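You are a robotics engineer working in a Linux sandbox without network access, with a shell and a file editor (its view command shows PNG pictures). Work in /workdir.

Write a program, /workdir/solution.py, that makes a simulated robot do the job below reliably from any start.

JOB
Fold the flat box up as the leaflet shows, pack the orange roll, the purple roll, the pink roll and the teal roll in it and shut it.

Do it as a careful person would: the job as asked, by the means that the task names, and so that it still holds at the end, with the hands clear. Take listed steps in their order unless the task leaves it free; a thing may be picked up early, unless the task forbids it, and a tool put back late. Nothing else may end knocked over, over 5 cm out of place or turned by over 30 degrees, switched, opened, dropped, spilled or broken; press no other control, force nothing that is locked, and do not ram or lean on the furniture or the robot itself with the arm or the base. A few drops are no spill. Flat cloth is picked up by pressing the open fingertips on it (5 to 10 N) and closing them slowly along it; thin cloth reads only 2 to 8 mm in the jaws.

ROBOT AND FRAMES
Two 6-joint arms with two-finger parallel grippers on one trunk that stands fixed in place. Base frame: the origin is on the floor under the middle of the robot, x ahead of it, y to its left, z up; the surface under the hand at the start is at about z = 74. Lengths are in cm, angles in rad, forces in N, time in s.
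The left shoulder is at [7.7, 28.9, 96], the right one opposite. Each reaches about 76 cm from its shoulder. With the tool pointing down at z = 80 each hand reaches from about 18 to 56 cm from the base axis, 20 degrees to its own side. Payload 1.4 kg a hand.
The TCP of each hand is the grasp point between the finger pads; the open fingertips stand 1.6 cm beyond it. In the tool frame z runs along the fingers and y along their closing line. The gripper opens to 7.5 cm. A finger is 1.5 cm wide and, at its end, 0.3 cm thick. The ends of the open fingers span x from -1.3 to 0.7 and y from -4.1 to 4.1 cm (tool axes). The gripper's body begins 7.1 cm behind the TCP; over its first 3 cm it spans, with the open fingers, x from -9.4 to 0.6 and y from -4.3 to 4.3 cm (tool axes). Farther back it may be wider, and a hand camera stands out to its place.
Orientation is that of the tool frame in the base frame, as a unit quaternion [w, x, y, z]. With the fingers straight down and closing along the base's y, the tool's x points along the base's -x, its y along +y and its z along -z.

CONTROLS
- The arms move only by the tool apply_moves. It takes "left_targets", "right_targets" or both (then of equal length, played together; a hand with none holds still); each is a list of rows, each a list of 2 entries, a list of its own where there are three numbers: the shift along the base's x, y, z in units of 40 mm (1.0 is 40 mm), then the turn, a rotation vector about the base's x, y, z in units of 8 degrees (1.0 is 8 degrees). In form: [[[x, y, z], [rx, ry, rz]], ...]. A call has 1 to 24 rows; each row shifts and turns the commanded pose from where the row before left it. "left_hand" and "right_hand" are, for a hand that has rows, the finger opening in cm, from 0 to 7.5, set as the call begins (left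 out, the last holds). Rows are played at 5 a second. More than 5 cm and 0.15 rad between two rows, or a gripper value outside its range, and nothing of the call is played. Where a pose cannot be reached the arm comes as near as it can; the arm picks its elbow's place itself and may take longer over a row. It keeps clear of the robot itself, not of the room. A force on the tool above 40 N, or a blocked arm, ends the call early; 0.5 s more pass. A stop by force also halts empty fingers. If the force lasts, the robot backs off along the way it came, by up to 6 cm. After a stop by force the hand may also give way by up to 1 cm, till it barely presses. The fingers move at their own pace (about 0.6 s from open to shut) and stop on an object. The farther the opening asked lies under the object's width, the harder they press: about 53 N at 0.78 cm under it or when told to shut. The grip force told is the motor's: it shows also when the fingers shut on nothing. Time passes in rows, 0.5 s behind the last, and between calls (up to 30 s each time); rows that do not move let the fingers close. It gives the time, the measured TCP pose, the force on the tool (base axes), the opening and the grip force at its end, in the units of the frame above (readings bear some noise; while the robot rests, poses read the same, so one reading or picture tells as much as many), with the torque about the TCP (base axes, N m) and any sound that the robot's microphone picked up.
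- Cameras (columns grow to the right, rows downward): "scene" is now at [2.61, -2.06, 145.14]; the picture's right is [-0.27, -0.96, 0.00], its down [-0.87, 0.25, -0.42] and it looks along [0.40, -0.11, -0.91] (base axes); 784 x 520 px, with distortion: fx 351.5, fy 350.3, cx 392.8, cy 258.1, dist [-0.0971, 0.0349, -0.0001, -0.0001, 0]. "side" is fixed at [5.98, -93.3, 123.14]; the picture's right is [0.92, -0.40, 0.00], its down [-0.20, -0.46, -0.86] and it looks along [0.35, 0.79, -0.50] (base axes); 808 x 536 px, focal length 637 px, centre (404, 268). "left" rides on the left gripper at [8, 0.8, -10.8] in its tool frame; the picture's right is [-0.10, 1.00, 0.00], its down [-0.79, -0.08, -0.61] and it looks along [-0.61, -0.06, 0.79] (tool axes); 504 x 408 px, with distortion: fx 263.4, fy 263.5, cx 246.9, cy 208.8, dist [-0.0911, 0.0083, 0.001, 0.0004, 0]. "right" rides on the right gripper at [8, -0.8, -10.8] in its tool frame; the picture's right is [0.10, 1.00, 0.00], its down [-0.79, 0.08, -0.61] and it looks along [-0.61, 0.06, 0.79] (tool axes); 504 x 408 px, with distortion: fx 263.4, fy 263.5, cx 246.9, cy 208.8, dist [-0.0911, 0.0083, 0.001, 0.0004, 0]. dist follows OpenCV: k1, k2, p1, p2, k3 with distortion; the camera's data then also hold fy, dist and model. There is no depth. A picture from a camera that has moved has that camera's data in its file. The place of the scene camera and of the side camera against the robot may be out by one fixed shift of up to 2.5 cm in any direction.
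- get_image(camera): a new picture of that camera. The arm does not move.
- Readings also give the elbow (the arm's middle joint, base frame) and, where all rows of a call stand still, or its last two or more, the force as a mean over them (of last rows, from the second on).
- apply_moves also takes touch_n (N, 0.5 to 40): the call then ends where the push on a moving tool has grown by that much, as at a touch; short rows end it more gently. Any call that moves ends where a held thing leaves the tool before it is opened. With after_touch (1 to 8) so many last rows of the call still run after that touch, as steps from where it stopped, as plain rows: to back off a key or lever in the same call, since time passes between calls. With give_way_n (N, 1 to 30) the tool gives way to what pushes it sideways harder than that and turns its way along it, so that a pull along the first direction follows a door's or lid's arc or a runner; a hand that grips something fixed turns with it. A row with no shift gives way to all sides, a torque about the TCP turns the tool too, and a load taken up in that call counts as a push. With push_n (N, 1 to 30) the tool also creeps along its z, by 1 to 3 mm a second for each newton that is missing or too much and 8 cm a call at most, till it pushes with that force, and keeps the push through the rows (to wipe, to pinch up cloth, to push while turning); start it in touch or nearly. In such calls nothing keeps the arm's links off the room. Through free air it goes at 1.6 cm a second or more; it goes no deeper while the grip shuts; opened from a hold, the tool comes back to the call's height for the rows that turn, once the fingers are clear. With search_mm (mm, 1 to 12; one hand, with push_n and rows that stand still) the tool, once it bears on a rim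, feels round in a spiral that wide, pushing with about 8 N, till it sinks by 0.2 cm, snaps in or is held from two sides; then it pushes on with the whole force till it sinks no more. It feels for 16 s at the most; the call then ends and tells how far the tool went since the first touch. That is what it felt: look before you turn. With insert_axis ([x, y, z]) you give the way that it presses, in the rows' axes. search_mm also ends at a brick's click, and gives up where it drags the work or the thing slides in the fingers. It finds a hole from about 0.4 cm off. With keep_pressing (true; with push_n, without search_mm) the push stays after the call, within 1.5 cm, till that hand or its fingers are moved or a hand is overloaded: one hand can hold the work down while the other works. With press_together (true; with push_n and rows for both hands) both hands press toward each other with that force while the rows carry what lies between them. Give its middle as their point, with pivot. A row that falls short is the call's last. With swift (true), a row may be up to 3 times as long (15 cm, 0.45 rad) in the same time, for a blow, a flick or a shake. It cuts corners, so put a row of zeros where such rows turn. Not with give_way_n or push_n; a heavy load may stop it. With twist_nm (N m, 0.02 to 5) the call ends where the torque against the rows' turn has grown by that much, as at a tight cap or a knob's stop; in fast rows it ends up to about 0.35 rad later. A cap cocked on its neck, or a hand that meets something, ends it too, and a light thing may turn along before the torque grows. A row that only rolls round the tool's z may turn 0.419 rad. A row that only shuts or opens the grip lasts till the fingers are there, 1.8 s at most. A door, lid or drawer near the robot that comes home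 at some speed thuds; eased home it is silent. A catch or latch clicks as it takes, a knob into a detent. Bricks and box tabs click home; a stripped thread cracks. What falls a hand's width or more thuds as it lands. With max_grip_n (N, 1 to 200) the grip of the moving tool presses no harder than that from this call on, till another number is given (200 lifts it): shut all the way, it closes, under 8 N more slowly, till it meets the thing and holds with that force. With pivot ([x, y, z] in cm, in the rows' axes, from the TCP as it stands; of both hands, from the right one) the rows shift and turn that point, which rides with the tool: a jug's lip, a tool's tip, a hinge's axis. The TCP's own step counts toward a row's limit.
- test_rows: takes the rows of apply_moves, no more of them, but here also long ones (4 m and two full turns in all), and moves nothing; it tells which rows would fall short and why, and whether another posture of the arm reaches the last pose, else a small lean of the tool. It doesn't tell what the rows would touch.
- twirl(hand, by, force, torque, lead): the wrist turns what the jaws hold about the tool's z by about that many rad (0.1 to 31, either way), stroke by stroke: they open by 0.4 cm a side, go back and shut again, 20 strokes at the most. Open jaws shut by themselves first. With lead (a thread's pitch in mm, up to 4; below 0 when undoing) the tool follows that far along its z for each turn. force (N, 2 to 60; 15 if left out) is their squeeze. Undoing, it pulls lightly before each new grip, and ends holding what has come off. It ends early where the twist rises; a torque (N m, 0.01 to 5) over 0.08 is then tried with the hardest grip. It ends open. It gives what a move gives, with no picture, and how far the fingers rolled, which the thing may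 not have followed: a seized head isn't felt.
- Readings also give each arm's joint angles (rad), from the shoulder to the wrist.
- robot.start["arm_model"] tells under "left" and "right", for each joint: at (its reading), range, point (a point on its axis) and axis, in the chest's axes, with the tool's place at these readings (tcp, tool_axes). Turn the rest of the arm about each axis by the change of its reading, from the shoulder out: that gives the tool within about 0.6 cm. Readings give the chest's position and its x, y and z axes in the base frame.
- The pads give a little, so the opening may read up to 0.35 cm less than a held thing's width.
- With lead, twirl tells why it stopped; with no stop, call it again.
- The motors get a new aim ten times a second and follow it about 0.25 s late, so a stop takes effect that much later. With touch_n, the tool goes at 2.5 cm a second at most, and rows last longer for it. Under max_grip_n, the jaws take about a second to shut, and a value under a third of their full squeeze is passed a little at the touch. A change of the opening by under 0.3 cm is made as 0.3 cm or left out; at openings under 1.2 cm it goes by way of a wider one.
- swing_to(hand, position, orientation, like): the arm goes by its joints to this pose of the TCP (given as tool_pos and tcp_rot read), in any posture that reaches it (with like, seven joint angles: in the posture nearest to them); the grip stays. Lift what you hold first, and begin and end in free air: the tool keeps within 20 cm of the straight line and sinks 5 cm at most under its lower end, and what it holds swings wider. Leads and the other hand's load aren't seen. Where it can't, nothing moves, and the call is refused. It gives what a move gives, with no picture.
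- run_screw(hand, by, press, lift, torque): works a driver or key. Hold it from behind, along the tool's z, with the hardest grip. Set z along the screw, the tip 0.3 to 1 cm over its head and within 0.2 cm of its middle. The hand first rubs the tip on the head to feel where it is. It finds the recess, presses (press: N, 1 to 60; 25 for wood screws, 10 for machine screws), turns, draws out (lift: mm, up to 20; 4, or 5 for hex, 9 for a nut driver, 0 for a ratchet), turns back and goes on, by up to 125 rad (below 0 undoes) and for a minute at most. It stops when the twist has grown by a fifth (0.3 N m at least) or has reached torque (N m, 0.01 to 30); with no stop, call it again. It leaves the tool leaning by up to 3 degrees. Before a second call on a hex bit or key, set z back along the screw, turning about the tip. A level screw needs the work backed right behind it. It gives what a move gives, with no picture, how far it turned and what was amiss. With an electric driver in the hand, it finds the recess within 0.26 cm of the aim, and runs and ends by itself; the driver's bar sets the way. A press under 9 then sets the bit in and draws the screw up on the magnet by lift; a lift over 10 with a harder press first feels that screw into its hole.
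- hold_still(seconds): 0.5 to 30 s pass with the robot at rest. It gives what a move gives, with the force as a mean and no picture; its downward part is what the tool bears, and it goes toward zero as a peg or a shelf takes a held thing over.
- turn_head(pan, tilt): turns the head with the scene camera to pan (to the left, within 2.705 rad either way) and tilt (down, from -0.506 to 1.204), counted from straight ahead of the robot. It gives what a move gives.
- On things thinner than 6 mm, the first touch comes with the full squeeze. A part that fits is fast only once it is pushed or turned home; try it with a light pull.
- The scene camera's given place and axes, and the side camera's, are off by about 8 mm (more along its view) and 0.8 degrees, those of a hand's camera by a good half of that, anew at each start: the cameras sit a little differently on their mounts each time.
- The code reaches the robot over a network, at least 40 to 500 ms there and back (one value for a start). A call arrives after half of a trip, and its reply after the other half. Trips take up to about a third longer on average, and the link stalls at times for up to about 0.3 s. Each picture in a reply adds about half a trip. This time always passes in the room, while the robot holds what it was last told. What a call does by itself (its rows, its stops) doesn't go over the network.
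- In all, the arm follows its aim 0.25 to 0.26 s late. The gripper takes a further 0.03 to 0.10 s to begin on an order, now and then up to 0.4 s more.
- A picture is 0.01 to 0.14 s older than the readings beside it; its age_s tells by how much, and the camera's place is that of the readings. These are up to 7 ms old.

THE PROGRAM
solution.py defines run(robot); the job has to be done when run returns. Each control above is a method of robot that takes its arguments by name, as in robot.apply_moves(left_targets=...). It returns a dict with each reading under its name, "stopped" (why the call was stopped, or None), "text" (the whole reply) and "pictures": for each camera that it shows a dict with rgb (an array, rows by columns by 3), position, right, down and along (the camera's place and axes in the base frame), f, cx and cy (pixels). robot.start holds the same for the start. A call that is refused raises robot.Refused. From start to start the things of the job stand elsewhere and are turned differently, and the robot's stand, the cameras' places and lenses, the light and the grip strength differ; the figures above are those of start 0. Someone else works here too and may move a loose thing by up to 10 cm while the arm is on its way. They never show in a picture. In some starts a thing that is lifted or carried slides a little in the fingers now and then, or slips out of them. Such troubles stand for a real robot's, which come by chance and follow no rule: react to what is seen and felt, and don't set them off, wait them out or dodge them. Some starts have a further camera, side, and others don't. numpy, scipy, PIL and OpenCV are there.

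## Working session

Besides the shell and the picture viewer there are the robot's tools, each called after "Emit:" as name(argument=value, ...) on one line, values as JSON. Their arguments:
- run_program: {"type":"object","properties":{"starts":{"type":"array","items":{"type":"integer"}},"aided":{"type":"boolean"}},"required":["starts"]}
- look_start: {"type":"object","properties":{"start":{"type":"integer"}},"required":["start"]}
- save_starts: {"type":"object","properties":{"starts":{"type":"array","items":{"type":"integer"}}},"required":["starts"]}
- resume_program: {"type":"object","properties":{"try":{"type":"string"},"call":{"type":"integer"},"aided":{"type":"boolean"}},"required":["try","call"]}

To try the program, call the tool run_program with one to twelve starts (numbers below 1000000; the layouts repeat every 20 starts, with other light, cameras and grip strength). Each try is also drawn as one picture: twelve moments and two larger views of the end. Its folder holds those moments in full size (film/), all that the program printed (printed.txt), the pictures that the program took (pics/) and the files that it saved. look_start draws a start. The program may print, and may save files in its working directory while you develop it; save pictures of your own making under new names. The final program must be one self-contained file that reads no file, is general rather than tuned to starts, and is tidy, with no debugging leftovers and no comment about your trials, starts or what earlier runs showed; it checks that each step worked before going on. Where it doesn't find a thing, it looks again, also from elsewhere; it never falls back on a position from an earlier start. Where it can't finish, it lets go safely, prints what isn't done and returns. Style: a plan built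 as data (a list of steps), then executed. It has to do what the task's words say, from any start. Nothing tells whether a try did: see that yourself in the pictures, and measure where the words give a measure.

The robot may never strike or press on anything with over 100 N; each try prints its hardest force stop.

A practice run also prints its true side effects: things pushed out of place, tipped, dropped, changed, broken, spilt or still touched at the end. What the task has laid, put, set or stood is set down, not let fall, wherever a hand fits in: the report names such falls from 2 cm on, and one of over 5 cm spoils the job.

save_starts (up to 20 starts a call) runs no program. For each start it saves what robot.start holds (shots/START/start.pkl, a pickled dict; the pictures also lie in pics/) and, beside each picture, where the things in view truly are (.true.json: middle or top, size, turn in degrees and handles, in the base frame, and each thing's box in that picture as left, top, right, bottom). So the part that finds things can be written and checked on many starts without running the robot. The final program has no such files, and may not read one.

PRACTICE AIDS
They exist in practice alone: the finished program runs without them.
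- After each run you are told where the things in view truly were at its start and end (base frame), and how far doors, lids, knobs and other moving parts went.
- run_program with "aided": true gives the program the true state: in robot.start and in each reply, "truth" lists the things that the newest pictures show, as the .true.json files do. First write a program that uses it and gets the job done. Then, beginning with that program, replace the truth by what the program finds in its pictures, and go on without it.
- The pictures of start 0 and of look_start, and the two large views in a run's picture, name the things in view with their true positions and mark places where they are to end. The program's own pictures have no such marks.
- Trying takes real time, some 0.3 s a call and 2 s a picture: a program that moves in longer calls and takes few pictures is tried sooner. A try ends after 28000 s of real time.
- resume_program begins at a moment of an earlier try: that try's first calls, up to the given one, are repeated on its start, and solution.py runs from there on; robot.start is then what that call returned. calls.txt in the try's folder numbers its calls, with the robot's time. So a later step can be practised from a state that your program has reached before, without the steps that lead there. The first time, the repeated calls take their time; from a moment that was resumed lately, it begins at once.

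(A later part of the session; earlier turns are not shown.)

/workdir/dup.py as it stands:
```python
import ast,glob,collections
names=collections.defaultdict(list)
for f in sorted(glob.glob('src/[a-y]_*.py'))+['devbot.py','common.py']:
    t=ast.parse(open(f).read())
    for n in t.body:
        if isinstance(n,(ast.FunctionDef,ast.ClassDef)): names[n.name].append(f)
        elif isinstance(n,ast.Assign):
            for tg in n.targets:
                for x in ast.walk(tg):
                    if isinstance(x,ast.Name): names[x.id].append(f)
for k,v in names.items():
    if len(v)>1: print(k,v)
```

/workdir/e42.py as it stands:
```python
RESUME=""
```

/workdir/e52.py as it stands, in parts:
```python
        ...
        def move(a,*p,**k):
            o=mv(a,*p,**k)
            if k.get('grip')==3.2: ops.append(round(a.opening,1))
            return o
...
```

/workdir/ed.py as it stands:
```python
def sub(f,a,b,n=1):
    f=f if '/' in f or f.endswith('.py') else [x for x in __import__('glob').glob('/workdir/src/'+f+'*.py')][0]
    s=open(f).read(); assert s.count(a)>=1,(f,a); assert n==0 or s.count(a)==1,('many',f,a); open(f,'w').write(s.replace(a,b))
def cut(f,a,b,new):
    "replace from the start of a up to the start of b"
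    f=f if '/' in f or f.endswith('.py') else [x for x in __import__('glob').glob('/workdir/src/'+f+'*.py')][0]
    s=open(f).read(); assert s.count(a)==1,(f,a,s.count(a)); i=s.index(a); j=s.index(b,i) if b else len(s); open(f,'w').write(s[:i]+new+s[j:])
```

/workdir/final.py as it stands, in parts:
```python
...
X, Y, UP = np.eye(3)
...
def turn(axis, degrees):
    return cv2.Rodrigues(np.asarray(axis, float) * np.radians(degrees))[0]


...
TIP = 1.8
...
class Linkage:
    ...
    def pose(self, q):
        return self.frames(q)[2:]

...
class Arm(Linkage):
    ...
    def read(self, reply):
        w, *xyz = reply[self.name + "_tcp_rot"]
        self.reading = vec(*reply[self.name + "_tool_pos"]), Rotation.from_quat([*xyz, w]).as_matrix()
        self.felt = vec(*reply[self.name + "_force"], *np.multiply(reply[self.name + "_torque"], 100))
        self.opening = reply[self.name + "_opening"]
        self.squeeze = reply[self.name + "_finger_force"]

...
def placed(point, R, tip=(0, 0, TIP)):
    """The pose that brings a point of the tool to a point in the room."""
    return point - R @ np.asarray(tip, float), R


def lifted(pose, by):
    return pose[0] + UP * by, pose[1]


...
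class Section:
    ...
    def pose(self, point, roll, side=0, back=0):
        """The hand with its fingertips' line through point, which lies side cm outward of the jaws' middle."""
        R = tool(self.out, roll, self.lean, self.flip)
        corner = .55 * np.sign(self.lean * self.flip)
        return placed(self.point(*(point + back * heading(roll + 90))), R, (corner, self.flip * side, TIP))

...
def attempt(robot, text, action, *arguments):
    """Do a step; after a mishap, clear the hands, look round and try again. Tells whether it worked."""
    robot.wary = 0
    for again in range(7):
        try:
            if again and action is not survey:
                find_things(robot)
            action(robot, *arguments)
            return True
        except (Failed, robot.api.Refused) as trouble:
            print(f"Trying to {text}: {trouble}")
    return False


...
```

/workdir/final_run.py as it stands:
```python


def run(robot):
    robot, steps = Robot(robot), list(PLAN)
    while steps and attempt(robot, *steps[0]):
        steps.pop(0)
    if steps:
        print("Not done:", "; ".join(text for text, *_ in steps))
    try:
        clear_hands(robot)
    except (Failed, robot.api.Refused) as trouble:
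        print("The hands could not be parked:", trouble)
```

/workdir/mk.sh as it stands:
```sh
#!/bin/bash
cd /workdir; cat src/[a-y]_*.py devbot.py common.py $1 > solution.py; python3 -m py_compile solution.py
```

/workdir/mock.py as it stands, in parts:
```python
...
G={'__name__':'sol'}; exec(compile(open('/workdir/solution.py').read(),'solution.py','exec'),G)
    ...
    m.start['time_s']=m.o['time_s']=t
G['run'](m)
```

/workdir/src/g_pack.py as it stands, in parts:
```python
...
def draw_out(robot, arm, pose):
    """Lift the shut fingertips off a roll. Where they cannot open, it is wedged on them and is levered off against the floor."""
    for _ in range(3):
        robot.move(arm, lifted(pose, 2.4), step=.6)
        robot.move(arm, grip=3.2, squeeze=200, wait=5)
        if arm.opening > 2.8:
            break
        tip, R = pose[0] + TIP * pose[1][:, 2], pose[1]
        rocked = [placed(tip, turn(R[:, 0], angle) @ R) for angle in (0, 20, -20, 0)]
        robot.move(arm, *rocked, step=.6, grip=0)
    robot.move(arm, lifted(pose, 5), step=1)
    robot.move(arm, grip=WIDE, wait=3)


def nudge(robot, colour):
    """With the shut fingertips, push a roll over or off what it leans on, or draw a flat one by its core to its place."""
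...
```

Emit:
run_program(starts=[0,11,14,6,12], aided=true)

```text
start 0: the program ran to its end; ended at 442 s after 148 calls; force stops 0; side effects: none; picture: runs/120_start0/film.png
truly, at the start (base frame, cm): flat box middle [30.7, -24.7, 74.1], turned -175.0 degrees; orange roll middle [35.7, 11.8, 75.5], turned -140.0 degrees; flat box inside top [30.7, -24.9, 74.3], turned -175.0 degrees; purple roll middle [35.7, 3.2, 75.5], turned -105.0 degrees; pink roll middle [44.3, 11.8, 75.5], turned -70.0 degrees; teal roll middle [44.3, 3.2, 75.5], turned -35.0 degrees; label roll tray middle [40.0, 7.5, 74.6], turned -90.0 degrees; flat box front wall middle [29.7, -14.1, 74.1], turned to -0.0 degrees (shut 90.0, open 0.0); flat box wall top middle [29.5, -11.9, 74.1], turned to 0.0 degrees (shut 90.0, open 0.0); flat box inner wall middle [29.3, -9.6, 74.1], turned to 0.0 degrees (shut 90.0, open 0.0); flat box right front ear middle [19.7, -14.9, 74.1], turned to 0.0 degrees (shut 90.0, open 0.0); flat box right side middle [20.6, -25.6, 74.1], turned to 0.0 degrees (shut 90.0, open 0.0); flat box left front ear middle [39.8, -13.1, 74.1], turned to 0.0 degrees (shut 90.0, open 0.0); flat box left side middle [40.8, -23.8, 74.1], turned to 0.0 degrees (shut 90.0, open 0.0); flat box back wall middle [31.7, -35.3, 74.1], turned to -0.0 degrees (shut 90.0, open 0.0); flat box right back ear middle [21.6, -36.1, 74.1], turned to 0.0 degrees (shut 90.0, open 0.0)
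truly, at the end (base frame, cm): flat box middle [30.9, -24.8, 74.1], turned -175.0 degrees; orange roll middle [28.5, -28.2, 75.4], turned -33.0 degrees; flat box inside top [31.0, -25.0, 74.3], turned -175.0 degrees; purple roll middle [34.0, -26.3, 75.4], turned -156.0 degrees; pink roll middle [28.4, -21.0, 75.4], turned -62.0 degrees; teal roll middle [35.1, -20.5, 75.4], turned -54.0 degrees; flat box right lid wing middle [23.6, -46.5, 74.1], turned to 0.0 degrees (shut 90.0, open 0.0); flat box lid flap middle [33.6, -55.1, 74.1], turned to 0.0 degrees (shut 90.0, open 0.0); flat box lid middle [32.7, -45.5, 74.1], turned to 0.0 degrees (shut 90.0, open 0.0); door lever middle [8.9, 57.2, 102.1], turned to -0.0 degrees (shut 0.0, open 40.0); flat box right back ear middle [21.8, -36.2, 74.2], turned to 0.0 degrees (shut 90.0, open 0.0); flat box back wall middle [31.9, -35.4, 74.1], turned to 0.0 degrees (shut 90.0, open 0.0); flat box left lid wing middle [41.9, -44.9, 74.1], turned to 0.0 degrees (shut 90.0, open 0.0); flat box left back ear middle [41.9, -34.5, 74.2], turned to 0.0 degrees (shut 90.0, open 0.0); flat box right side middle [20.9, -25.7, 74.2], turned to 0.0 degrees (shut 90.0, open 0.0); label roll tray middle [39.8, 7.0, 74.6], turned -90.0 degrees
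truly, parts that move: flat box front wall turns from 90 (shut) to 0 (open) degrees: -0 at the start, -0 to -0 on the way, 0 at the end; flat box wall top turns from 90 (shut) to 0 (open) degrees: 0 at the start, 0 to 0 on the way, -0 at the end; flat box inner wall turns from 90 (shut) to 0 (open) degrees: 0 at the start, 0 to 0 on the way, -0 at the end; flat box right front ear turns from 90 (shut) to 0 (open) degrees: 0 at the start, 0 to 0 on the way, 0 at the end; flat box right side turns from 90 (shut) to 0 (open) degrees: 0 at the start, 0 to 0 on the way, 0 at the end; flat box left front ear turns from 90 (shut) to 0 (open) degrees: 0 at the start, 0 to 0 on the way, 0 at the end; flat box left side turns from 90 (shut) to 0 (open) degrees: 0 at the start, 0 to 0 on the way, 0 at the end; flat box back wall turns from 90 (shut) to 0 (open) degrees: -0 at the start, -0 to -0 on the way, 0 at the end
pu(1.1,-1.9,2.8) > pu(2.9,-1.8,1.4) 1 0.1
te(4.0,2.0,2.9) > te(2.5,3.9,1.4) 1 0.0
wedge F16 [0.0, 0.0, 0.1] pi(-2.2,4.0,1.4)
or(-2.7,-3.2,1.4) pu(3.0,-1.8,1.4) pi(-2.2,4.0,1.4) te(4.6,3.9,1.4)

start 11: the program ran to its end; ended at 372 s after 145 calls; force stops 0; side effects: label roll is still touched; picture: runs/120_start11/film.png
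truly, at the start (base frame, cm): flat box middle [40.1, -27.1, 74.1], turned -180.0 degrees; orange roll middle [41.1, 8.8, 75.5], turned -144.0 degrees; flat box inside top [40.1, -27.3, 74.3], turned -180.0 degrees; purple roll middle [40.4, 0.2, 75.5], turned -109.0 degrees; pink roll middle [49.6, 8.2, 75.5], turned -74.0 degrees; teal roll middle [49.0, -0.4, 75.5], turned -39.0 degrees; flat box right side middle [29.9, -27.1, 74.1], turned to 0.0 degrees (shut 90.0, open 0.0); flat box right front ear middle [30.0, -16.4, 74.1], turned to 0.0 degrees (shut 90.0, open 0.0); flat box front wall middle [40.1, -16.5, 74.1], turned to -0.0 degrees (shut 90.0, open 0.0); flat box wall top middle [40.1, -14.2, 74.1], turned to 0.0 degrees (shut 90.0, open 0.0); flat box inner wall middle [40.1, -11.9, 74.1], turned to 0.0 degrees (shut 90.0, open 0.0); label roll tray middle [45.0, 4.2, 74.6], turned -94.0 degrees; flat box right back ear middle [30.0, -37.6, 74.1], turned to 0.0 degrees (shut 90.0, open 0.0); flat box back wall middle [40.1, -37.7, 74.1], turned to -0.0 degrees (shut 90.0, open 0.0); flat box left side middle [50.2, -27.1, 74.1], turned to 0.0 degrees (shut 90.0, open 0.0); flat box left front ear middle [50.1, -16.3, 74.1], turned to 0.0 degrees (shut 90.0, open 0.0)
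truly, at the end (base frame, cm): flat box middle [40.5, -27.1, 74.1], turned 179.0 degrees; orange roll middle [38.0, -30.2, 75.4], turned -174.0 degrees; flat box inside top [40.5, -27.3, 74.3], turned 179.0 degrees; purple roll middle [43.6, -30.4, 75.4], turned -146.0 degrees; pink roll middle [23.3, -53.8, 100.9], turned -124.0 degrees; teal roll middle [44.7, -23.5, 75.4], turned -67.0 degrees; door lever middle [13.9, 52.2, 102.1], turned to -0.0 degrees (shut 0.0, open 40.0); flat box right lid wing middle [31.2, -48.0, 74.1], turned to 0.0 degrees (shut 90.0, open 0.0); flat box right back ear middle [30.4, -37.6, 74.2], turned to 0.0 degrees (shut 90.0, open 0.0); flat box lid flap middle [40.3, -57.5, 74.2], turned to -0.0 degrees (shut 90.0, open 0.0); flat box lid middle [40.3, -47.9, 74.2], turned to -0.0 degrees (shut 90.0, open 0.0); flat box back wall middle [40.4, -37.8, 74.1], turned to 0.0 degrees (shut 90.0, open 0.0); flat box left lid wing middle [49.5, -48.2, 74.2], turned to 0.0 degrees (shut 90.0, open 0.0); flat box right side middle [30.4, -27.0, 74.2], turned to 0.0 degrees (shut 90.0, open 0.0); flat box left back ear middle [50.5, -37.8, 74.2], turned to 0.0 degrees (shut 90.0, open 0.0)
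truly, parts that move: flat box right side turns from 90 (shut) to 0 (open) degrees: 0 at the start, 0 to 0 on the way, 0 at the end; flat box right front ear turns from 90 (shut) to 0 (open) degrees: 0 at the start, 0 to 0 on the way, 0 at the end; flat box front wall turns from 90 (shut) to 0 (open) degrees: -0 at the start, -0 to -0 on the way, 0 at the end; flat box wall top turns from 90 (shut) to 0 (open) degrees: 0 at the start, 0 to 0 on the way, 0 at the end; flat box inner wall turns from 90 (shut) to 0 (open) degrees: 0 at the start, 0 to 0 on the way, -0 at the end; flat box right back ear turns from 90 (shut) to 0 (open) degrees: 0 at the start, 0 to 0 on the way, 0 at the end; flat box back wall turns from 90 (shut) to 0 (open) degrees: -0 at the start, -0 to -0 on the way, 0 at the end; flat box left side turns from 90 (shut) to 0 (open) degrees: 0 at the start, 0 to 0 on the way, 0 at the end
pu(1.6,-3.7,2.8) > pu(3.1,-3.3,1.4) 1 0.2
te(0.8,4.2,2.8) > te(2.4,3.7,1.4) 1 0.1
wedge F8 [0.0, 0.0, 0.0] pi(-2.9,4.8,7.0)
or(-2.4,-3.1,1.4) pu(3.2,-3.2,1.4) pi(-16.7,-27.0,26.9) te(4.1,3.7,1.4)

start 14: the program ran to its end; ended at 444 s after 157 calls; force stops 0; side effects: none; picture: runs/120_start14/film.png
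truly, at the start (base frame, cm): flat box middle [35.2, -19.3, 74.1], turned 147.0 degrees; orange roll middle [31.4, 14.2, 75.5], turned -146.0 degrees; flat box inside top [35.1, -19.4, 74.3], turned 147.0 degrees; purple roll middle [30.5, 5.6, 75.5], turned -111.0 degrees; pink roll middle [40.0, 13.2, 75.5], turned -76.0 degrees; teal roll middle [39.0, 4.7, 75.5], turned -41.0 degrees; label roll tray middle [35.2, 9.4, 74.6], turned -96.0 degrees; flat box right front ear middle [32.5, -4.8, 74.1], turned to 0.0 degrees (shut 90.0, open 0.0); flat box right side middle [26.7, -13.8, 74.1], turned to 0.0 degrees (shut 90.0, open 0.0); flat box front wall middle [40.9, -10.3, 74.1], turned to -0.0 degrees (shut 90.0, open 0.0); flat box inner wall middle [43.4, -6.5, 74.1], turned to 0.0 degrees (shut 90.0, open 0.0); flat box right back ear middle [21.0, -22.7, 74.1], turned to 0.0 degrees (shut 90.0, open 0.0); flat box wall top middle [42.2, -8.4, 74.1], turned to 0.0 degrees (shut 90.0, open 0.0); flat box back wall middle [29.5, -28.2, 74.1], turned to -0.0 degrees (shut 90.0, open 0.0); flat box left side middle [43.7, -24.7, 74.1], turned to 0.0 degrees (shut 90.0, open 0.0); flat box left front ear middle [49.5, -15.7, 74.1], turned to 0.0 degrees (shut 90.0, open 0.0)
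truly, at the end (base frame, cm): flat box middle [35.3, -19.4, 74.1], turned 147.0 degrees; orange roll middle [31.0, -20.2, 75.4], turned 168.0 degrees; flat box inside top [35.2, -19.5, 74.3], turned 147.0 degrees; purple roll middle [36.4, -22.1, 75.4], turned -165.0 degrees; pink roll middle [34.1, -14.4, 75.4], turned -77.0 degrees; teal roll middle [40.6, -18.2, 75.4], turned -82.0 degrees; flat box lid flap middle [18.9, -44.9, 74.1], turned to 0.0 degrees (shut 90.0, open 0.0); flat box left lid wing middle [31.7, -42.0, 74.1], turned to 0.0 degrees (shut 90.0, open 0.0); flat box lid middle [24.1, -36.8, 74.1], turned to -0.0 degrees (shut 90.0, open 0.0); flat box right lid wing middle [16.2, -32.0, 74.1], turned to 0.0 degrees (shut 90.0, open 0.0); door lever middle [3.9, 57.2, 102.1], turned to -0.0 degrees (shut 0.0, open 40.0); flat box left back ear middle [38.1, -33.7, 74.2], turned to 0.0 degrees (shut 90.0, open 0.0); flat box back wall middle [29.6, -28.3, 74.1], turned to 0.0 degrees (shut 90.0, open 0.0); label roll tray middle [35.2, 9.3, 74.6], turned -96.0 degrees; flat box right back ear middle [21.1, -22.8, 74.2], turned to 0.0 degrees (shut 90.0, open 0.0)
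truly, parts that move: flat box right front ear turns from 90 (shut) to 0 (open) degrees: 0 at the start, 0 to 0 on the way, 0 at the end; flat box right side turns from 90 (shut) to 0 (open) degrees: 0 at the start, 0 to 0 on the way, 0 at the end; flat box front wall turns from 90 (shut) to 0 (open) degrees: -0 at the start, -0 to -0 on the way, 0 at the end; flat box inner wall turns from 90 (shut) to 0 (open) degrees: 0 at the start, 0 to 0 on the way, -0 at the end; flat box right back ear turns from 90 (shut) to 0 (open) degrees: 0 at the start, 0 to 0 on the way, 0 at the end; flat box wall top turns from 90 (shut) to 0 (open) degrees: 0 at the start, 0 to 0 on the way, -0 at the end; flat box back wall turns from 90 (shut) to 0 (open) degrees: -0 at the start, -0 to -0 on the way, 0 at the end; flat box left side turns from 90 (shut) to 0 (open) degrees: 0 at the start, 0 to 0 on the way, 0 at the end
pu(0.6,-1.6,2.8) > pu(2.4,-1.7,1.4) 1 0.1
te(3.3,1.8,3.0) > te(4.2,3.8,1.4) 0 0.1
te(4.2,3.8,1.4) > te(3.8,3.9,1.4) 1 0.1
wedge F6 [3.2] pi(-3.7,3.5,1.4)
or(-3.2,-3.0,1.4) pu(2.4,-1.7,1.4) pi(-3.7,3.5,1.4) te(3.8,3.9,1.4)

start 6: the program ran to its end; ended at 382 s after 146 calls; force stops 0; side effects: none; picture: runs/120_start6/film.png
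truly, at the start (base frame, cm): flat box middle [32.9, -22.8, 74.1], turned -164.0 degrees; orange roll middle [31.2, 13.1, 75.5], turned -143.0 degrees; flat box inside top [33.0, -23.0, 74.3], turned -164.0 degrees; purple roll middle [30.8, 4.5, 75.5], turned -108.0 degrees; pink roll middle [39.8, 12.7, 75.5], turned -73.0 degrees; teal roll middle [39.4, 4.1, 75.5], turned -38.0 degrees; label roll tray middle [35.3, 8.6, 74.6], turned -93.0 degrees; flat box front wall middle [29.9, -12.6, 74.1], turned to -0.0 degrees (shut 90.0, open 0.0); flat box wall top middle [29.3, -10.4, 74.1], turned to 0.0 degrees (shut 90.0, open 0.0); flat box inner wall middle [28.7, -8.3, 74.1], turned to 0.0 degrees (shut 90.0, open 0.0); flat box right front ear middle [20.2, -15.4, 74.1], turned to 0.0 degrees (shut 90.0, open 0.0); flat box left front ear middle [39.6, -9.7, 74.1], turned to 0.0 degrees (shut 90.0, open 0.0); flat box right side middle [23.2, -25.7, 74.1], turned to 0.0 degrees (shut 90.0, open 0.0); flat box left side middle [42.6, -20.0, 74.1], turned to 0.0 degrees (shut 90.0, open 0.0); flat box back wall middle [35.9, -33.0, 74.1], turned to -0.0 degrees (shut 90.0, open 0.0); flat box right back ear middle [26.2, -35.8, 74.1], turned to 0.0 degrees (shut 90.0, open 0.0)
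truly, at the end (base frame, cm): flat box middle [33.0, -22.7, 74.1], turned -164.0 degrees; orange roll middle [31.5, -26.8, 75.4], turned 169.0 degrees; flat box inside top [33.0, -22.9, 74.3], turned -164.0 degrees; purple roll middle [36.2, -23.7, 75.4], turned -166.0 degrees; pink roll middle [28.7, -20.0, 75.4], turned -58.0 degrees; teal roll middle [35.3, -18.2, 75.4], turned -67.0 degrees; flat box right lid wing middle [30.1, -45.5, 74.1], turned to 0.0 degrees (shut 90.0, open 0.0); flat box right back ear middle [26.3, -35.7, 74.2], turned to 0.0 degrees (shut 90.0, open 0.0); flat box lid flap middle [41.6, -51.9, 74.1], turned to 0.0 degrees (shut 90.0, open 0.0); flat box lid middle [38.8, -42.6, 74.1], turned to -0.0 degrees (shut 90.0, open 0.0); flat box back wall middle [36.0, -32.9, 74.1], turned to 0.0 degrees (shut 90.0, open 0.0); label roll tray middle [34.8, 8.2, 74.6], turned -92.0 degrees; flat box right side middle [23.3, -25.6, 74.2], turned to 0.0 degrees (shut 90.0, open 0.0); flat box left lid wing middle [47.7, -40.3, 74.1], turned to 0.0 degrees (shut 90.0, open 0.0); flat box left back ear middle [45.6, -30.0, 74.2], turned to 0.0 degrees (shut 90.0, open 0.0)
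truly, parts that move: flat box front wall turns from 90 (shut) to 0 (open) degrees: -0 at the start, -0 to -0 on the way, 0 at the end; flat box wall top turns from 90 (shut) to 0 (open) degrees: 0 at the start, 0 to 0 on the way, -0 at the end; flat box inner wall turns from 90 (shut) to 0 (open) degrees: 0 at the start, 0 to 0 on the way, -0 at the end; flat box right front ear turns from 90 (shut) to 0 (open) degrees: 0 at the start, 0 to 0 on the way, 0 at the end; flat box left front ear turns from 90 (shut) to 0 (open) degrees: 0 at the start, 0 to 0 on the way, 0 at the end; flat box right side turns from 90 (shut) to 0 (open) degrees: 0 at the start, 0 to 0 on the way, 0 at the end; flat box left side turns from 90 (shut) to 0 (open) degrees: 0 at the start, 0 to 0 on the way, 0 at the end; flat box back wall turns from 90 (shut) to 0 (open) degrees: -0 at the start, -0 to -0 on the way, 0 at the end
pu(1.4,-1.6,2.8) > pu(2.8,-1.8,1.4) 1 0.1
te(4.5,1.5,2.9) > te(3.5,3.7,1.4) 1 0.1
wedge F5 [3.2] pi(-3.4,3.8,1.4)
or(-2.6,-3.5,1.4) pu(2.8,-1.8,1.4) pi(-3.4,3.8,1.4) te(3.5,3.7,1.4)

start 12: the program ran to its end; ended at 357 s after 157 calls; force stops 0; side effects: none; picture: runs/120_start12/film.png
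truly, at the start (base frame, cm): flat box middle [36.2, -30.8, 74.1], turned -175.0 degrees; orange roll middle [36.2, 13.1, 75.5], turned -144.0 degrees; flat box inside top [36.2, -30.9, 74.3], turned -175.0 degrees; purple roll middle [35.6, 4.5, 75.5], turned -109.0 degrees; pink roll middle [44.8, 12.5, 75.5], turned -74.0 degrees; teal roll middle [44.1, 3.9, 75.5], turned -39.0 degrees; flat box front wall middle [35.4, -20.2, 74.1], turned to -0.0 degrees (shut 90.0, open 0.0); flat box wall top middle [35.2, -17.9, 74.1], turned to 0.0 degrees (shut 90.0, open 0.0); flat box inner wall middle [35.0, -15.7, 74.1], turned to 0.0 degrees (shut 90.0, open 0.0); flat box left front ear middle [45.4, -19.2, 74.1], turned to 0.0 degrees (shut 90.0, open 0.0); flat box left side middle [46.3, -30.0, 74.1], turned to 0.0 degrees (shut 90.0, open 0.0); flat box right front ear middle [25.3, -20.9, 74.1], turned to 0.0 degrees (shut 90.0, open 0.0); flat box right side middle [26.1, -31.6, 74.1], turned to 0.0 degrees (shut 90.0, open 0.0); label roll tray middle [40.2, 8.5, 74.6], turned -94.0 degrees; flat box back wall middle [37.1, -41.4, 74.1], turned to -0.0 degrees (shut 90.0, open 0.0); flat box left back ear middle [47.1, -40.5, 74.1], turned to 0.0 degrees (shut 90.0, open 0.0)
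truly, at the end (base frame, cm): flat box middle [36.6, -30.9, 74.1], turned -176.0 degrees; orange roll middle [33.8, -34.0, 75.4], turned -36.0 degrees; flat box inside top [36.6, -31.0, 74.3], turned -176.0 degrees; purple roll middle [40.1, -33.7, 75.4], turned -155.0 degrees; pink roll middle [34.2, -26.2, 75.4], turned -174.0 degrees; teal roll middle [40.7, -28.2, 75.4], turned -61.0 degrees; flat box right lid wing middle [28.9, -52.4, 74.2], turned to 0.0 degrees (shut 90.0, open 0.0); flat box right back ear middle [27.3, -42.1, 74.2], turned to 0.0 degrees (shut 90.0, open 0.0); flat box lid middle [38.1, -51.5, 74.1], turned to -0.0 degrees (shut 90.0, open 0.0); door lever middle [8.9, 57.2, 102.1], turned to -0.0 degrees (shut 0.0, open 40.0); flat box lid flap middle [38.7, -61.2, 74.1], turned to 0.0 degrees (shut 90.0, open 0.0); flat box back wall middle [37.4, -41.5, 74.1], turned to 0.0 degrees (shut 90.0, open 0.0); flat box right side middle [26.5, -31.6, 74.2], turned to 0.0 degrees (shut 90.0, open 0.0); flat box left lid wing middle [47.2, -51.2, 74.1], turned to 0.0 degrees (shut 90.0, open 0.0); label roll tray middle [40.2, 8.1, 74.6], turned -95.0 degrees; flat box left back ear middle [47.4, -40.7, 74.2], turned to 0.0 degrees (shut 90.0, open 0.0)
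truly, parts that move: flat box front wall turns from 90 (shut) to 0 (open) degrees: -0 at the start, -0 to -0 on the way, 0 at the end; flat box wall top turns from 90 (shut) to 0 (open) degrees: 0 at the start, 0 to 0 on the way, -0 at the end; flat box inner wall turns from 90 (shut) to 0 (open) degrees: 0 at the start, 0 to 0 on the way, -0 at the end; flat box left front ear turns from 90 (shut) to 0 (open) degrees: 0 at the start, 0 to 0 on the way, 0 at the end; flat box left side turns from 90 (shut) to 0 (open) degrees: 0 at the start, 0 to 0 on the way, 0 at the end; flat box right front ear turns from 90 (shut) to 0 (open) degrees: 0 at the start, 0 to 0 on the way, 0 at the end; flat box right side turns from 90 (shut) to 0 (open) degrees: 0 at the start, 0 to 0 on the way, 0 at the end; flat box back wall turns from 90 (shut) to 0 (open) degrees: -0 at the start, -0 to 0.1 on the way, 0 at the end
pu(0.7,-1.4,2.9) > pu(2.6,-1.6,1.4) 0 0.1
pu(2.6,-1.6,1.4) > pu(3.4,-3.0,1.4) 1 0.1
te(3.7,1.8,2.6) > te(3.4,2.8,1.4) 1 0.0
wedge F11 [0.0, 0.1, 3.2] pi(-2.1,4.9,1.4)
or(-3.0,-2.9,1.4) pu(3.3,-3.0,1.4) pi(-2.1,4.9,1.4) te(4.3,2.4,1.4)
```

```bash
cd /workdir && export OMP_NUM_THREADS=1 OPENBLAS_NUM_THREADS=1 && python3 - <<'E'
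from ed import *
cut('g_pack','''    for _ in range(3):
        robot.move(arm, lifted(pose, 2.4), step=.6)''','''    robot.move(arm, lifted(pose, 5), step=1)''','''    tip, R = pose[0] + TIP * pose[1][:, 2], pose[1]
    for axis in [R[:, 0], R[:, 1]] * 3:
        robot.move(arm, lifted(pose, 2.4), step=.6)
        robot.move(arm, grip=3.2, squeeze=200, wait=5)
        if arm.opening > 2.8:
            break
        robot.move(arm, *(placed(tip - .2 * UP, turn(axis, angle) @ R) for angle in (0, 18, -18, 0)), step=.6, grip=0)
''')
E
python3 build.py; python3 dup.py; ./mk.sh e42.py && time python3 mock.py 0 2>&1 | tail -8; tail -5 /tmp/mock0/notes.txt | cut -c1-150
```

```text
undefined set()
2653 lines; longest 144
Robot ['src/c_robot.py', 'devbot.py']
all done
shut (0, 1) [-3.   9.5  2.6] [-0.  -0.7 -0.7]
768 tuck (0, -1) 36,-11,-1
783 tuck (0, -1) 36,-11,0
790 shut 36,-11,0
790 done 6s cpu 6 36,-11,0
real	2m38.686s
user	2m34.564s
sys	0m2.614s
```

```bash
cd /workdir && cat build.py && cat e42.py && cat devbot.py | head -120
```

```text
"""The final program: src without the development lines."""
import glob,re,ast,collections,builtins
head='''"""Fold the flat box up as its leaflet shows, pack the four rolls in it and shut it.

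The cameras measure the box by fitting a model of its panels to the card's edges. Each fold is planned in box axes,
and the box is slid to where the arms reach it. PLAN, at the end, lists the steps; each checks its own result.
"""

'''
text=''.join(open(f).read() for f in sorted(glob.glob('/workdir/src/[a-y]_*.py')))+open('/workdir/final_run.py').read()
text=head+''.join(l for l in text.splitlines(True) if not re.match(r'\s+(note|trace|check|looked|T0|T1|T2)\(',l))
tree=ast.parse(text); open('/workdir/final.py','w').write(text)
loads=collections.Counter(n.id for n in ast.walk(tree) if isinstance(n,ast.Name) and isinstance(n.ctx,ast.Load))
attrs=collections.Counter(n.attr for n in ast.walk(tree) if isinstance(n,ast.Attribute) and isinstance(n.ctx,ast.Load))
bound={n.id for n in ast.walk(tree) if isinstance(n,ast.Name) and not isinstance(n.ctx,ast.Load)}|{n.name for n in ast.walk(tree) if isinstance(n,(ast.FunctionDef,ast.ClassDef,ast.ExceptHandler))}|{n.arg for n in ast.walk(tree) if isinstance(n,ast.arg)}|{(a.asname or a.name) for n in ast.walk(tree) if isinstance(n,(ast.Import,ast.ImportFrom)) for a in n.names}|set(dir(builtins))
print('undefined',set(loads)-bound)
for n in tree.body:
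    names=[n.name] if isinstance(n,(ast.FunctionDef,ast.ClassDef)) else [x.id for t in n.targets for x in ast.walk(t) if isinstance(x,ast.Name)] if isinstance(n,ast.Assign) else []
    for k in names:
        if not loads[k] and k!='run': print('unused',k)
    if isinstance(n,ast.ClassDef):
        for m in n.body:
            if isinstance(m,ast.FunctionDef) and not attrs[m.name] and m.name[0]!='_': print('unused method',m.name)
for n in ast.walk(tree):
    if isinstance(n,ast.Attribute) and isinstance(n.ctx,ast.Store) and not attrs[n.attr]: print('unused attr',n.attr,n.lineno)
    if isinstance(n,ast.FunctionDef):
        used={x.id for x in ast.walk(n) if isinstance(x,ast.Name) and isinstance(x.ctx,ast.Load)}
        for k in {x.id for x in ast.walk(n) if isinstance(x,ast.Name) and isinstance(x.ctx,ast.Store)}|{a.arg for a in n.args.args}:
            if k not in used and k not in('_','self'): print('unused local',n.name,k)
print(len(text.splitlines()),'lines; longest',max(map(len,text.splitlines())))
RESUME=""

# ======== dev harness
import pickle,glob,sys,traceback
np.set_printoptions(precision=2,suppress=True,linewidth=200)
TRUE={'left side':'far side','right side':'near side','left front ear':'far front ear','right front ear':'near front ear','left back ear':'far back ear','right back ear':'near back ear','left lid wing':'far wing','right lid wing':'near wing','lid flap':'flap'}
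class Api:
    def __init__(s,r): s.r=r; s.start=r.start; s.T={}; s.n=0; s.t=r.start['time_s']; s.see(r.start); s.ex=None; s.keys=set()
    def see(s,o):
        s.fresh=set()
        for t in o.get('truth') or []:
            n=t['name'].replace('flat box ',''); n=TRUE.get(n,n); s.T[n]=t; s.fresh.add(n)
    def __getattr__(s,name):
        if name=='Refused': return s.r.Refused
        def f(**k):
            s.k=k; o=getattr(s.r,name)(**k); s.n+=1; s.see(o); s.t=o.get('time_s',s.t); s.o=o
            if o.get('stopped'): note('STOP',s.n,o['stopped'][:110])
            ex=[l for l in o['text'].split('\n') if l.split(':')[0] not in o and l.strip()] if name=='apply_moves' else s.ex
            if ex and ex!=s.ex: note('TEXT',s.n,[l[:200] for l in ex[:3]])
            s.ex=ex
            for key in o:
                if key not in s.start and key not in('stopped','text','truth','heard','taken') and 'stop' not in key and 'mean' not in key and 'allow' not in key and (key not in s.keys or 'reach' in key): s.keys.add(key); note('KEY',s.n,key,str(o[key])[:200])
            if o.get('heard'): note('HEARD',s.n,o['heard'])
            return o
        return f
HIST={}
def save(r,tag=''):
    st=dict(arms={h:{k:v for k,v in a.__dict__.items() if k!='first_view'} for h,a in r.arms.items()},box=r.box and (r.box.place,r.box.angles),rest={k:v for k,v in r.__dict__.items() if k not in('api','arms','box','seen','bracing','carrying')},bracing=r.bracing and r.bracing.name,n=r.api.n,T=r.api.T)
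    HIST[r.api.t]=pickle.dumps(st); pickle.dump(HIST,open('state.pkl','wb'))
def boot(robot):
    if robot.start['time_s']==0: r=Robot(Api(robot))
    else:
        r=Robot.__new__(Robot); r.api=Api(robot); r.arms={h:Arm.__new__(Arm) for h in HANDS}
        H=min((pickle.load(open(f,'rb')) for f in glob.glob(f'/workdir/runs/{RESUME}*/state.pkl')),key=lambda H:min(abs(t-robot.start['time_s']) for t in H)); HIST.update({t:v for t,v in H.items() if t<=robot.start['time_s']+.7})
        st=pickle.loads(HIST[max(HIST)]); assert abs(max(HIST)-robot.start['time_s'])<1.5,(max(HIST),robot.start['time_s'])
        for h,a in st['arms'].items(): r.arms[h].__dict__.update({'unsure':False,'first_view':View(pickle.load(open('/workdir/shots/0/start.pkl','rb'))['pictures'][h]),**a})
        r.clicks=0; r.carrying=None; r.brink=25; r.wary=0; r.box=st['box'] and Box(*st['box']); r.__dict__.update(st['rest']); r.bracing=r.arms.get(st.get('bracing')); r.api.n=st['n']; r.api.T={**st['T'],**r.api.T}
    globals()["CUR"]=r; return r
def truebox(r):
    T=r.api.T; b=T['flat box']
    return Box([*b['centre'][:2],(b['yaw']+360)%360-180],{n:T[n]['now'] if n in T else 0. for n in NAMES[1:]})
def say(r,tag,arm=None,parts=(),extra=''):
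    T=r.api.T; out=f'{r.api.n} {tag}:'
    if arm:
        p,R=arm.now; g=arm.pose(arm.goal)
        out+=f' dp{((p-g[0])@r.box.R).round(1)} dr{(np.degrees(rotation_vector(R@g[1].T))@r.box.R).round(0)} F{(arm.felt[:3]@r.box.R).round(0)} o{arm.opening:.2f} g{arm.squeeze:.0f}'
    out+=' | '+' '.join(f"{n}={T[n]['now']:.0f}{'' if n in r.api.fresh else '*'}/{r.box.angles[n]:.0f}" for n in parts if n in T)
    if 'flat box' in T: b=truebox(r); out+=f" B{b.place[:2]}{b.place[2]:.0f}/{r.box.place.round(1)}"
    print(out,extra)
def looked(r,camera,fit,tries):
    if globals().get('MOCK'): return
    trace('look',camera,f'{fit.agree}/{fit.count}',V(fit.change[:3]),V(np.degrees(fit.change[3:])),[round(t[0]) for t in tries]); snap(r,fit)
    if 'flat box' in r.api.T:
        d={k:v for k,v in fit.view.__dict__.items() if k not in('brown','light','rgb')}
        pickle.dump((d,fit.box.place,fit.box.angles,truebox(r).angles,r.api.fresh),open(f'look_{r.api.n:04d}.pkl','wb'))
SAID={}
def check(r,tag):
    if 'flat box' in r.api.T and r.box and not globals().get('MOCK'):
        t=truebox(r); now={n:f'{t.angles[n]:.0f}/{r.box.angles[n]:.0f}' for n in SHORT}
        ch=[n for n in SHORT if np.abs(np.array([t.angles[n],r.box.angles[n]])-SAID.get(n,0)).max()>2.5]; SAID.update({n:np.array([t.angles[n],r.box.angles[n]]) for n in ch})
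        note(r.api.n,tag,*(SHORT[n]+now[n] for n in ch),'B'+V(t.place,0),'d'+V(t.place-r.box.place))
    else: note(r.api.n,tag,r.box and V(r.box.place,0))
SHORT={'far side':'fs','near side':'ns','far front ear':'ffe','near front ear':'nfe','far back ear':'fbe','near back ear':'nbe','front wall':'fw','wall top':'wt','inner wall':'iw','back wall':'bw','lid':'lid','far wing':'fwg','near wing':'nwg','flap':'flap'}
_take=Robot.take; LAST={}
def V(v,d=1): return ','.join(f'{x:.{d}f}'.replace('-0.0','0.0') if d else str(int(round(x))) for x in v)
def take(r,reply):
    _take(r,reply); api=r.api; fr=[f for f in traceback.extract_stack()[:-1] if f.name not in('play','move','<module>')][-1]
    out=f'{api.n} {fr.name}:{fr.lineno}'; B=r.box.R if r.box else np.eye(3)
    for h,a in r.arms.items():
        if h+'_targets' in api.k or api.k.get('hand')==h:
            p,R=a.now; g=a.pose(a.goal)
            out+=f' {h[0].upper()}{len(api.k.get(h+"_targets",[]))} e{V((p+TIP*R[:,2]-g[0]-TIP*g[1][:,2])@B)} r{V(np.degrees(rotation_vector(R@g[1].T))@B,0)} F{V(a.felt[:3]@B,0)} T{V(a.felt[3:]@B,0)} o{a.opening:.1f}g{a.squeeze:.0f}'
            d=np.linalg.norm(a.told[0]-a.reading[0])
            if d>6: out+=f' d{d:.0f}/{np.linalg.norm(rotation_vector(a.told[1]@a.reading[1].T)):.2f}/{np.abs(a.joints(*a.told)-a.joints(*a.reading)).max():.2f}'
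    ch=[n for n in SHORT if n in api.T and abs(api.T[n]['now']-LAST.get(n,0))>.9]; LAST.update({n:api.T[n]['now'] for n in ch})
    out+=' | '+' '.join(f'{SHORT[n]}{LAST[n]:.0f}' for n in ch)
    if 'flat box' in api.T:
        b=np.r_[truebox(r).place,api.T['flat box']['centre'][2]-74.1]
        if np.abs((b-LAST.get('b',0))*[1,1,.3,1.5]).max()>.25: out+=' B'+V(b[:3+(b[3]>.15)]); LAST['b']=b
    open('log.txt','a').write(out+'\n'); return reply
Robot.take=take
def note(*a): print(*a,file=open('notes.txt','a')); print('#',*a,file=open('log.txt','a'))
def snap(r,fit,name=None):
    view,box=fit.view,fit.box
    s=1.3; im=cv2.resize(view.rgb[:,:,::-1],None,fx=s,fy=s); P,N,O=card_edges(view,box)
    if len(P):
        off,ok=edge_offsets(view,P,N,3)
        for u,o,k in zip(view.project(P),off,ok): cv2.circle(im,tuple(int(v) for v in (u+.5)*s),1,(0,255,0) if k and abs(o)<1.5 else (0,0,255),-1)
    cv2.imwrite(f'fit_{r.api.n:04d}{name or ""}.jpg',im)
def trace(*a): print('#',*a,file=open('log.txt','a'))
TT={}
def T1(cut,roll,total=None,slipped=0):
    r,arm=cut.robot,cut.arm
    if 'flat box' not in r.api.T: TT['o'].append(f'| {roll:.0f}:{total} o{arm.opening:.2f} g{arm.squeeze:.0f} F{arm.felt[2]:.0f}'); return
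    t=truebox(r); d=(t.place-TT.setdefault('b',t.place))[:2]
    TT['o'].append(f'| {roll:.0f}:{"+".join("%.0f"%t.angles[n] for n in cut.chain)} o{arm.opening:.1f} g{arm.squeeze:.0f} F{arm.felt[:3]@cut.out:.0f},{arm.felt[2]:.0f}'+(f' c{arm.felt[3:]@cut.axis/max(arm.felt[2],5):.0f}' if total is None else '')+(f' b{d@cut.out[:2]:.1f}' if np.abs(d).max()>.15 else ''))
def T0(cut,roll,S): TT.clear(); TT['o']=[f'S{S}']; T1(cut,roll)
def T2(cut,reached): note('FOLD',SHORT[cut.chain[-1]],f'{cut.rests.sum():.0f}>{reached:.0f}','est %.0f'%sum(cut.robot.box.angles[n] for n in cut.chain),'rest',*("%.0f"%truebox(cut.robot).angles[n] for n in cut.chain if 'flat box' in cut.robot.api.T),*TT['o'])
```

```bash
cd /workdir && export OMP_NUM_THREADS=1 OPENBLAS_NUM_THREADS=1 && python3 - <<'E'
from ed import *
sub('j_plan','''        except (Failed, robot.api.Refused) as trouble:
            print(f"Trying''','''        except Exception as trouble:        # a failed check, a refused call, or a fit that breaks down on a poor picture
            print(f"Trying''')
sub('final_run.py','except (Failed, robot.api.Refused) as trouble:','except Exception as trouble:')
sub('mock.py',"G['run'](m)","""if 'boot' not in G:
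    _i=G['Robot'].__init__
    def init(r,api): G['CUR']=r; _i(r,api)
    G['Robot'].__init__=init
G['run'](m)""")
E
python3 build.py; grep -n -i "trial\|earlier\|debug\|truth\|open(\|pickle\|start [0-9]\|todo\|print(" final.py; sed -n 1,24p final.py; cp final.py solution.py; (time python3 mock.py 3 2>&1 | tail -8) 2>&1 | head -12
```

```text
undefined set()
2653 lines; longest 144
2302:    trial, lowest = copy.copy(robot), 1
2305:    trial.bracing = None
2307:        trial.box = Box(place, {**robot.box.angles, **angles})
2308:        lowest = min(lowest, planner(trial, *arguments)[0])
2640:            print(f"Trying to {text}: {trouble}")
2649:        print("Not done:", "; ".join(text for text, *_ in steps))
2653:        print("The hands could not be parked:", trouble)
"""Fold the flat box up as its leaflet shows, pack the four rolls in it and shut it.

The cameras measure the box by fitting a model of its panels to the card's edges. Each fold is planned in box axes,
and the box is slid to where the arms reach it. PLAN, at the end, lists the steps; each checks its own result.
"""

import contextlib
import copy
import itertools

import cv2
import numpy as np
from scipy.spatial.transform import Rotation

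# ---------------------------------------------------------------- geometry
# Lengths are in cm. Hinge angles and leans are in degrees, joint angles in radians.

TABLE = 74.0
X, Y, UP = np.eye(3)
HANDS = ("left", "right")


class Failed(Exception):
    """A step did not work."""

real	1m41.270s
user	1m35.888s
sys	0m4.098s
```

```bash
cd /workdir && python3 - <<'E'
import tokenize,ast
src=open('final.py').read()
c=[t.string for t in tokenize.generate_tokens(open('final.py').readline) if t.type==tokenize.COMMENT]
print('\n'.join(x[:150] for x in c))
E
```

```text
# ---------------------------------------------------------------- geometry
# Lengths are in cm. Hinge angles and leans are in degrees, joint angles in radians.
# ---------------------------------------------------------------- the arms' shape
# plans keep this far from the lowest angles, where the elbow is straight
# Balls (x, y, z, radius; tool axes) that cover a finger, counted from its pad, and the rest of the hand.
# ---------------------------------------------------------------- the box's shape
# Box axes: the origin is in the middle of the base, on the table; y points to the front wall,
# x to the side that is called far.
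# Each panel on the flat blank: its parent, the middle of its crease, the way it points from there,
# its outline (counter-clockwise) and which sides of that outline are cut edges.
# ---------------------------------------------------------------- pictures
# hue, its leeway and the least saturation
# The outline of a finger as its camera sees it: x, distance beyond the pad, z (tool axes).
# ---------------------------------------------------------------- finding the things on the table
# Ways a roll may rest: how far and which way it is tipped, and the height of what it rests on.
# the robot's own plate hides this much of the table
# ---------------------------------------------------------------- moving the arms
# of the motors, N cm / rad
# of what the motors do not read, rad / N cm
# how far friction lets a joint trail, rad
# more of it for each cm that the wrist is out
# an arm that trails by much more counts as blocked, rad and cm
# corners of the plate that carries the arms
# the arms keep to the right of this
# how far the tray may reach round each roll on it
# the table's edge may be hidden; it is nearer than this
# the box's middle is kept at least so far from the robot
# further room to the robot itself, once its own guard has stepped in
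# ------------------------------------------------------------ looking
# ---------------------------------------------------------------- placing a hand
# ---------------------------------------------------------------- folding a panel off the table
# above this slant between a panel and a pad, its edge slides
# how the thumb bears on the card, N
# the same, while it pushes a steep panel over
# from this angle on, an edge is high enough to be pinched
# N cm for each cm of crease
# a raised edge always gains a little
# ---------------------------------------------------------------- folding a raised panel, with the other hand holding the box
# the arm gives no more in this posture
# ---------------------------------------------------------------- rolling the front wall over the ears
# The outer finger holds the front wall while the inner one comes over it. Each row: the wall's angle, how far up it
# the outer fingertip is, the hand's roll, its opening, and the outward force and the torque that it exerts.
# The three creases as the edge is taken, once the wall top is creased, and with the front wall raised.
# held far back, the base would rise with the front wall
# the front wall lay on the table, so a low hand holds the card that much deeper
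# the wall top is too narrow to tell its two creases apart
# ---------------------------------------------------------------- packing the rolls
# Points on a finger's lower part: x, distance beyond the pad, z (tool axes).
# ---------------------------------------------------------------- the back wall and the lid
# The lid has no catch. The flap is creased only so far that it still springs against the inner wall, which holds the lid.
# the jaws' opening round the lid's corner, and the depth of the front fingertip
# a lid that has been down gives way too easily, so the rear finger has to push the wall
# the flap's edge stands on the wall top, so it has to be pushed further under
# ---------------------------------------------------------------- sliding the box to where the arms can work on it
# ---------------------------------------------------------------- the steps
# Views of the blank for each hand: a place in box axes, and the hand's heading, roll and lean.
# Grips that lift an edge: the squeeze, and how far behind the crease the thumb stands at most. A flat edge meets only
# the fingertip's rim and needs a hard squeeze, under which the thumb soon slips; a raised one sticks to the pad.
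# the thumb must not get onto the narrow wall top
# where the search for a good place begins
# a try that broke off may have left it anywhere
# a failed check, a refused call, or a fit that breaks down on a poor picture
```

```bash
cd /workdir && sed -i 's/\btrial\b/imagined/g' src/i_slide.py && python3 build.py && cp final.py solution.py && cp final.py old/final_v1.py && grep -n "imagined" solution.py && python3 -c "import runpy; print(len(runpy.run_path('solution.py')['PLAN']))"
```

```text
undefined set()
2653 lines; longest 144
2302:    imagined, lowest = copy.copy(robot), 1
2305:    imagined.bracing = None
2307:        imagined.box = Box(place, {**robot.box.angles, **angles})
2308:        lowest = min(lowest, planner(imagined, *arguments)[0])
21
```

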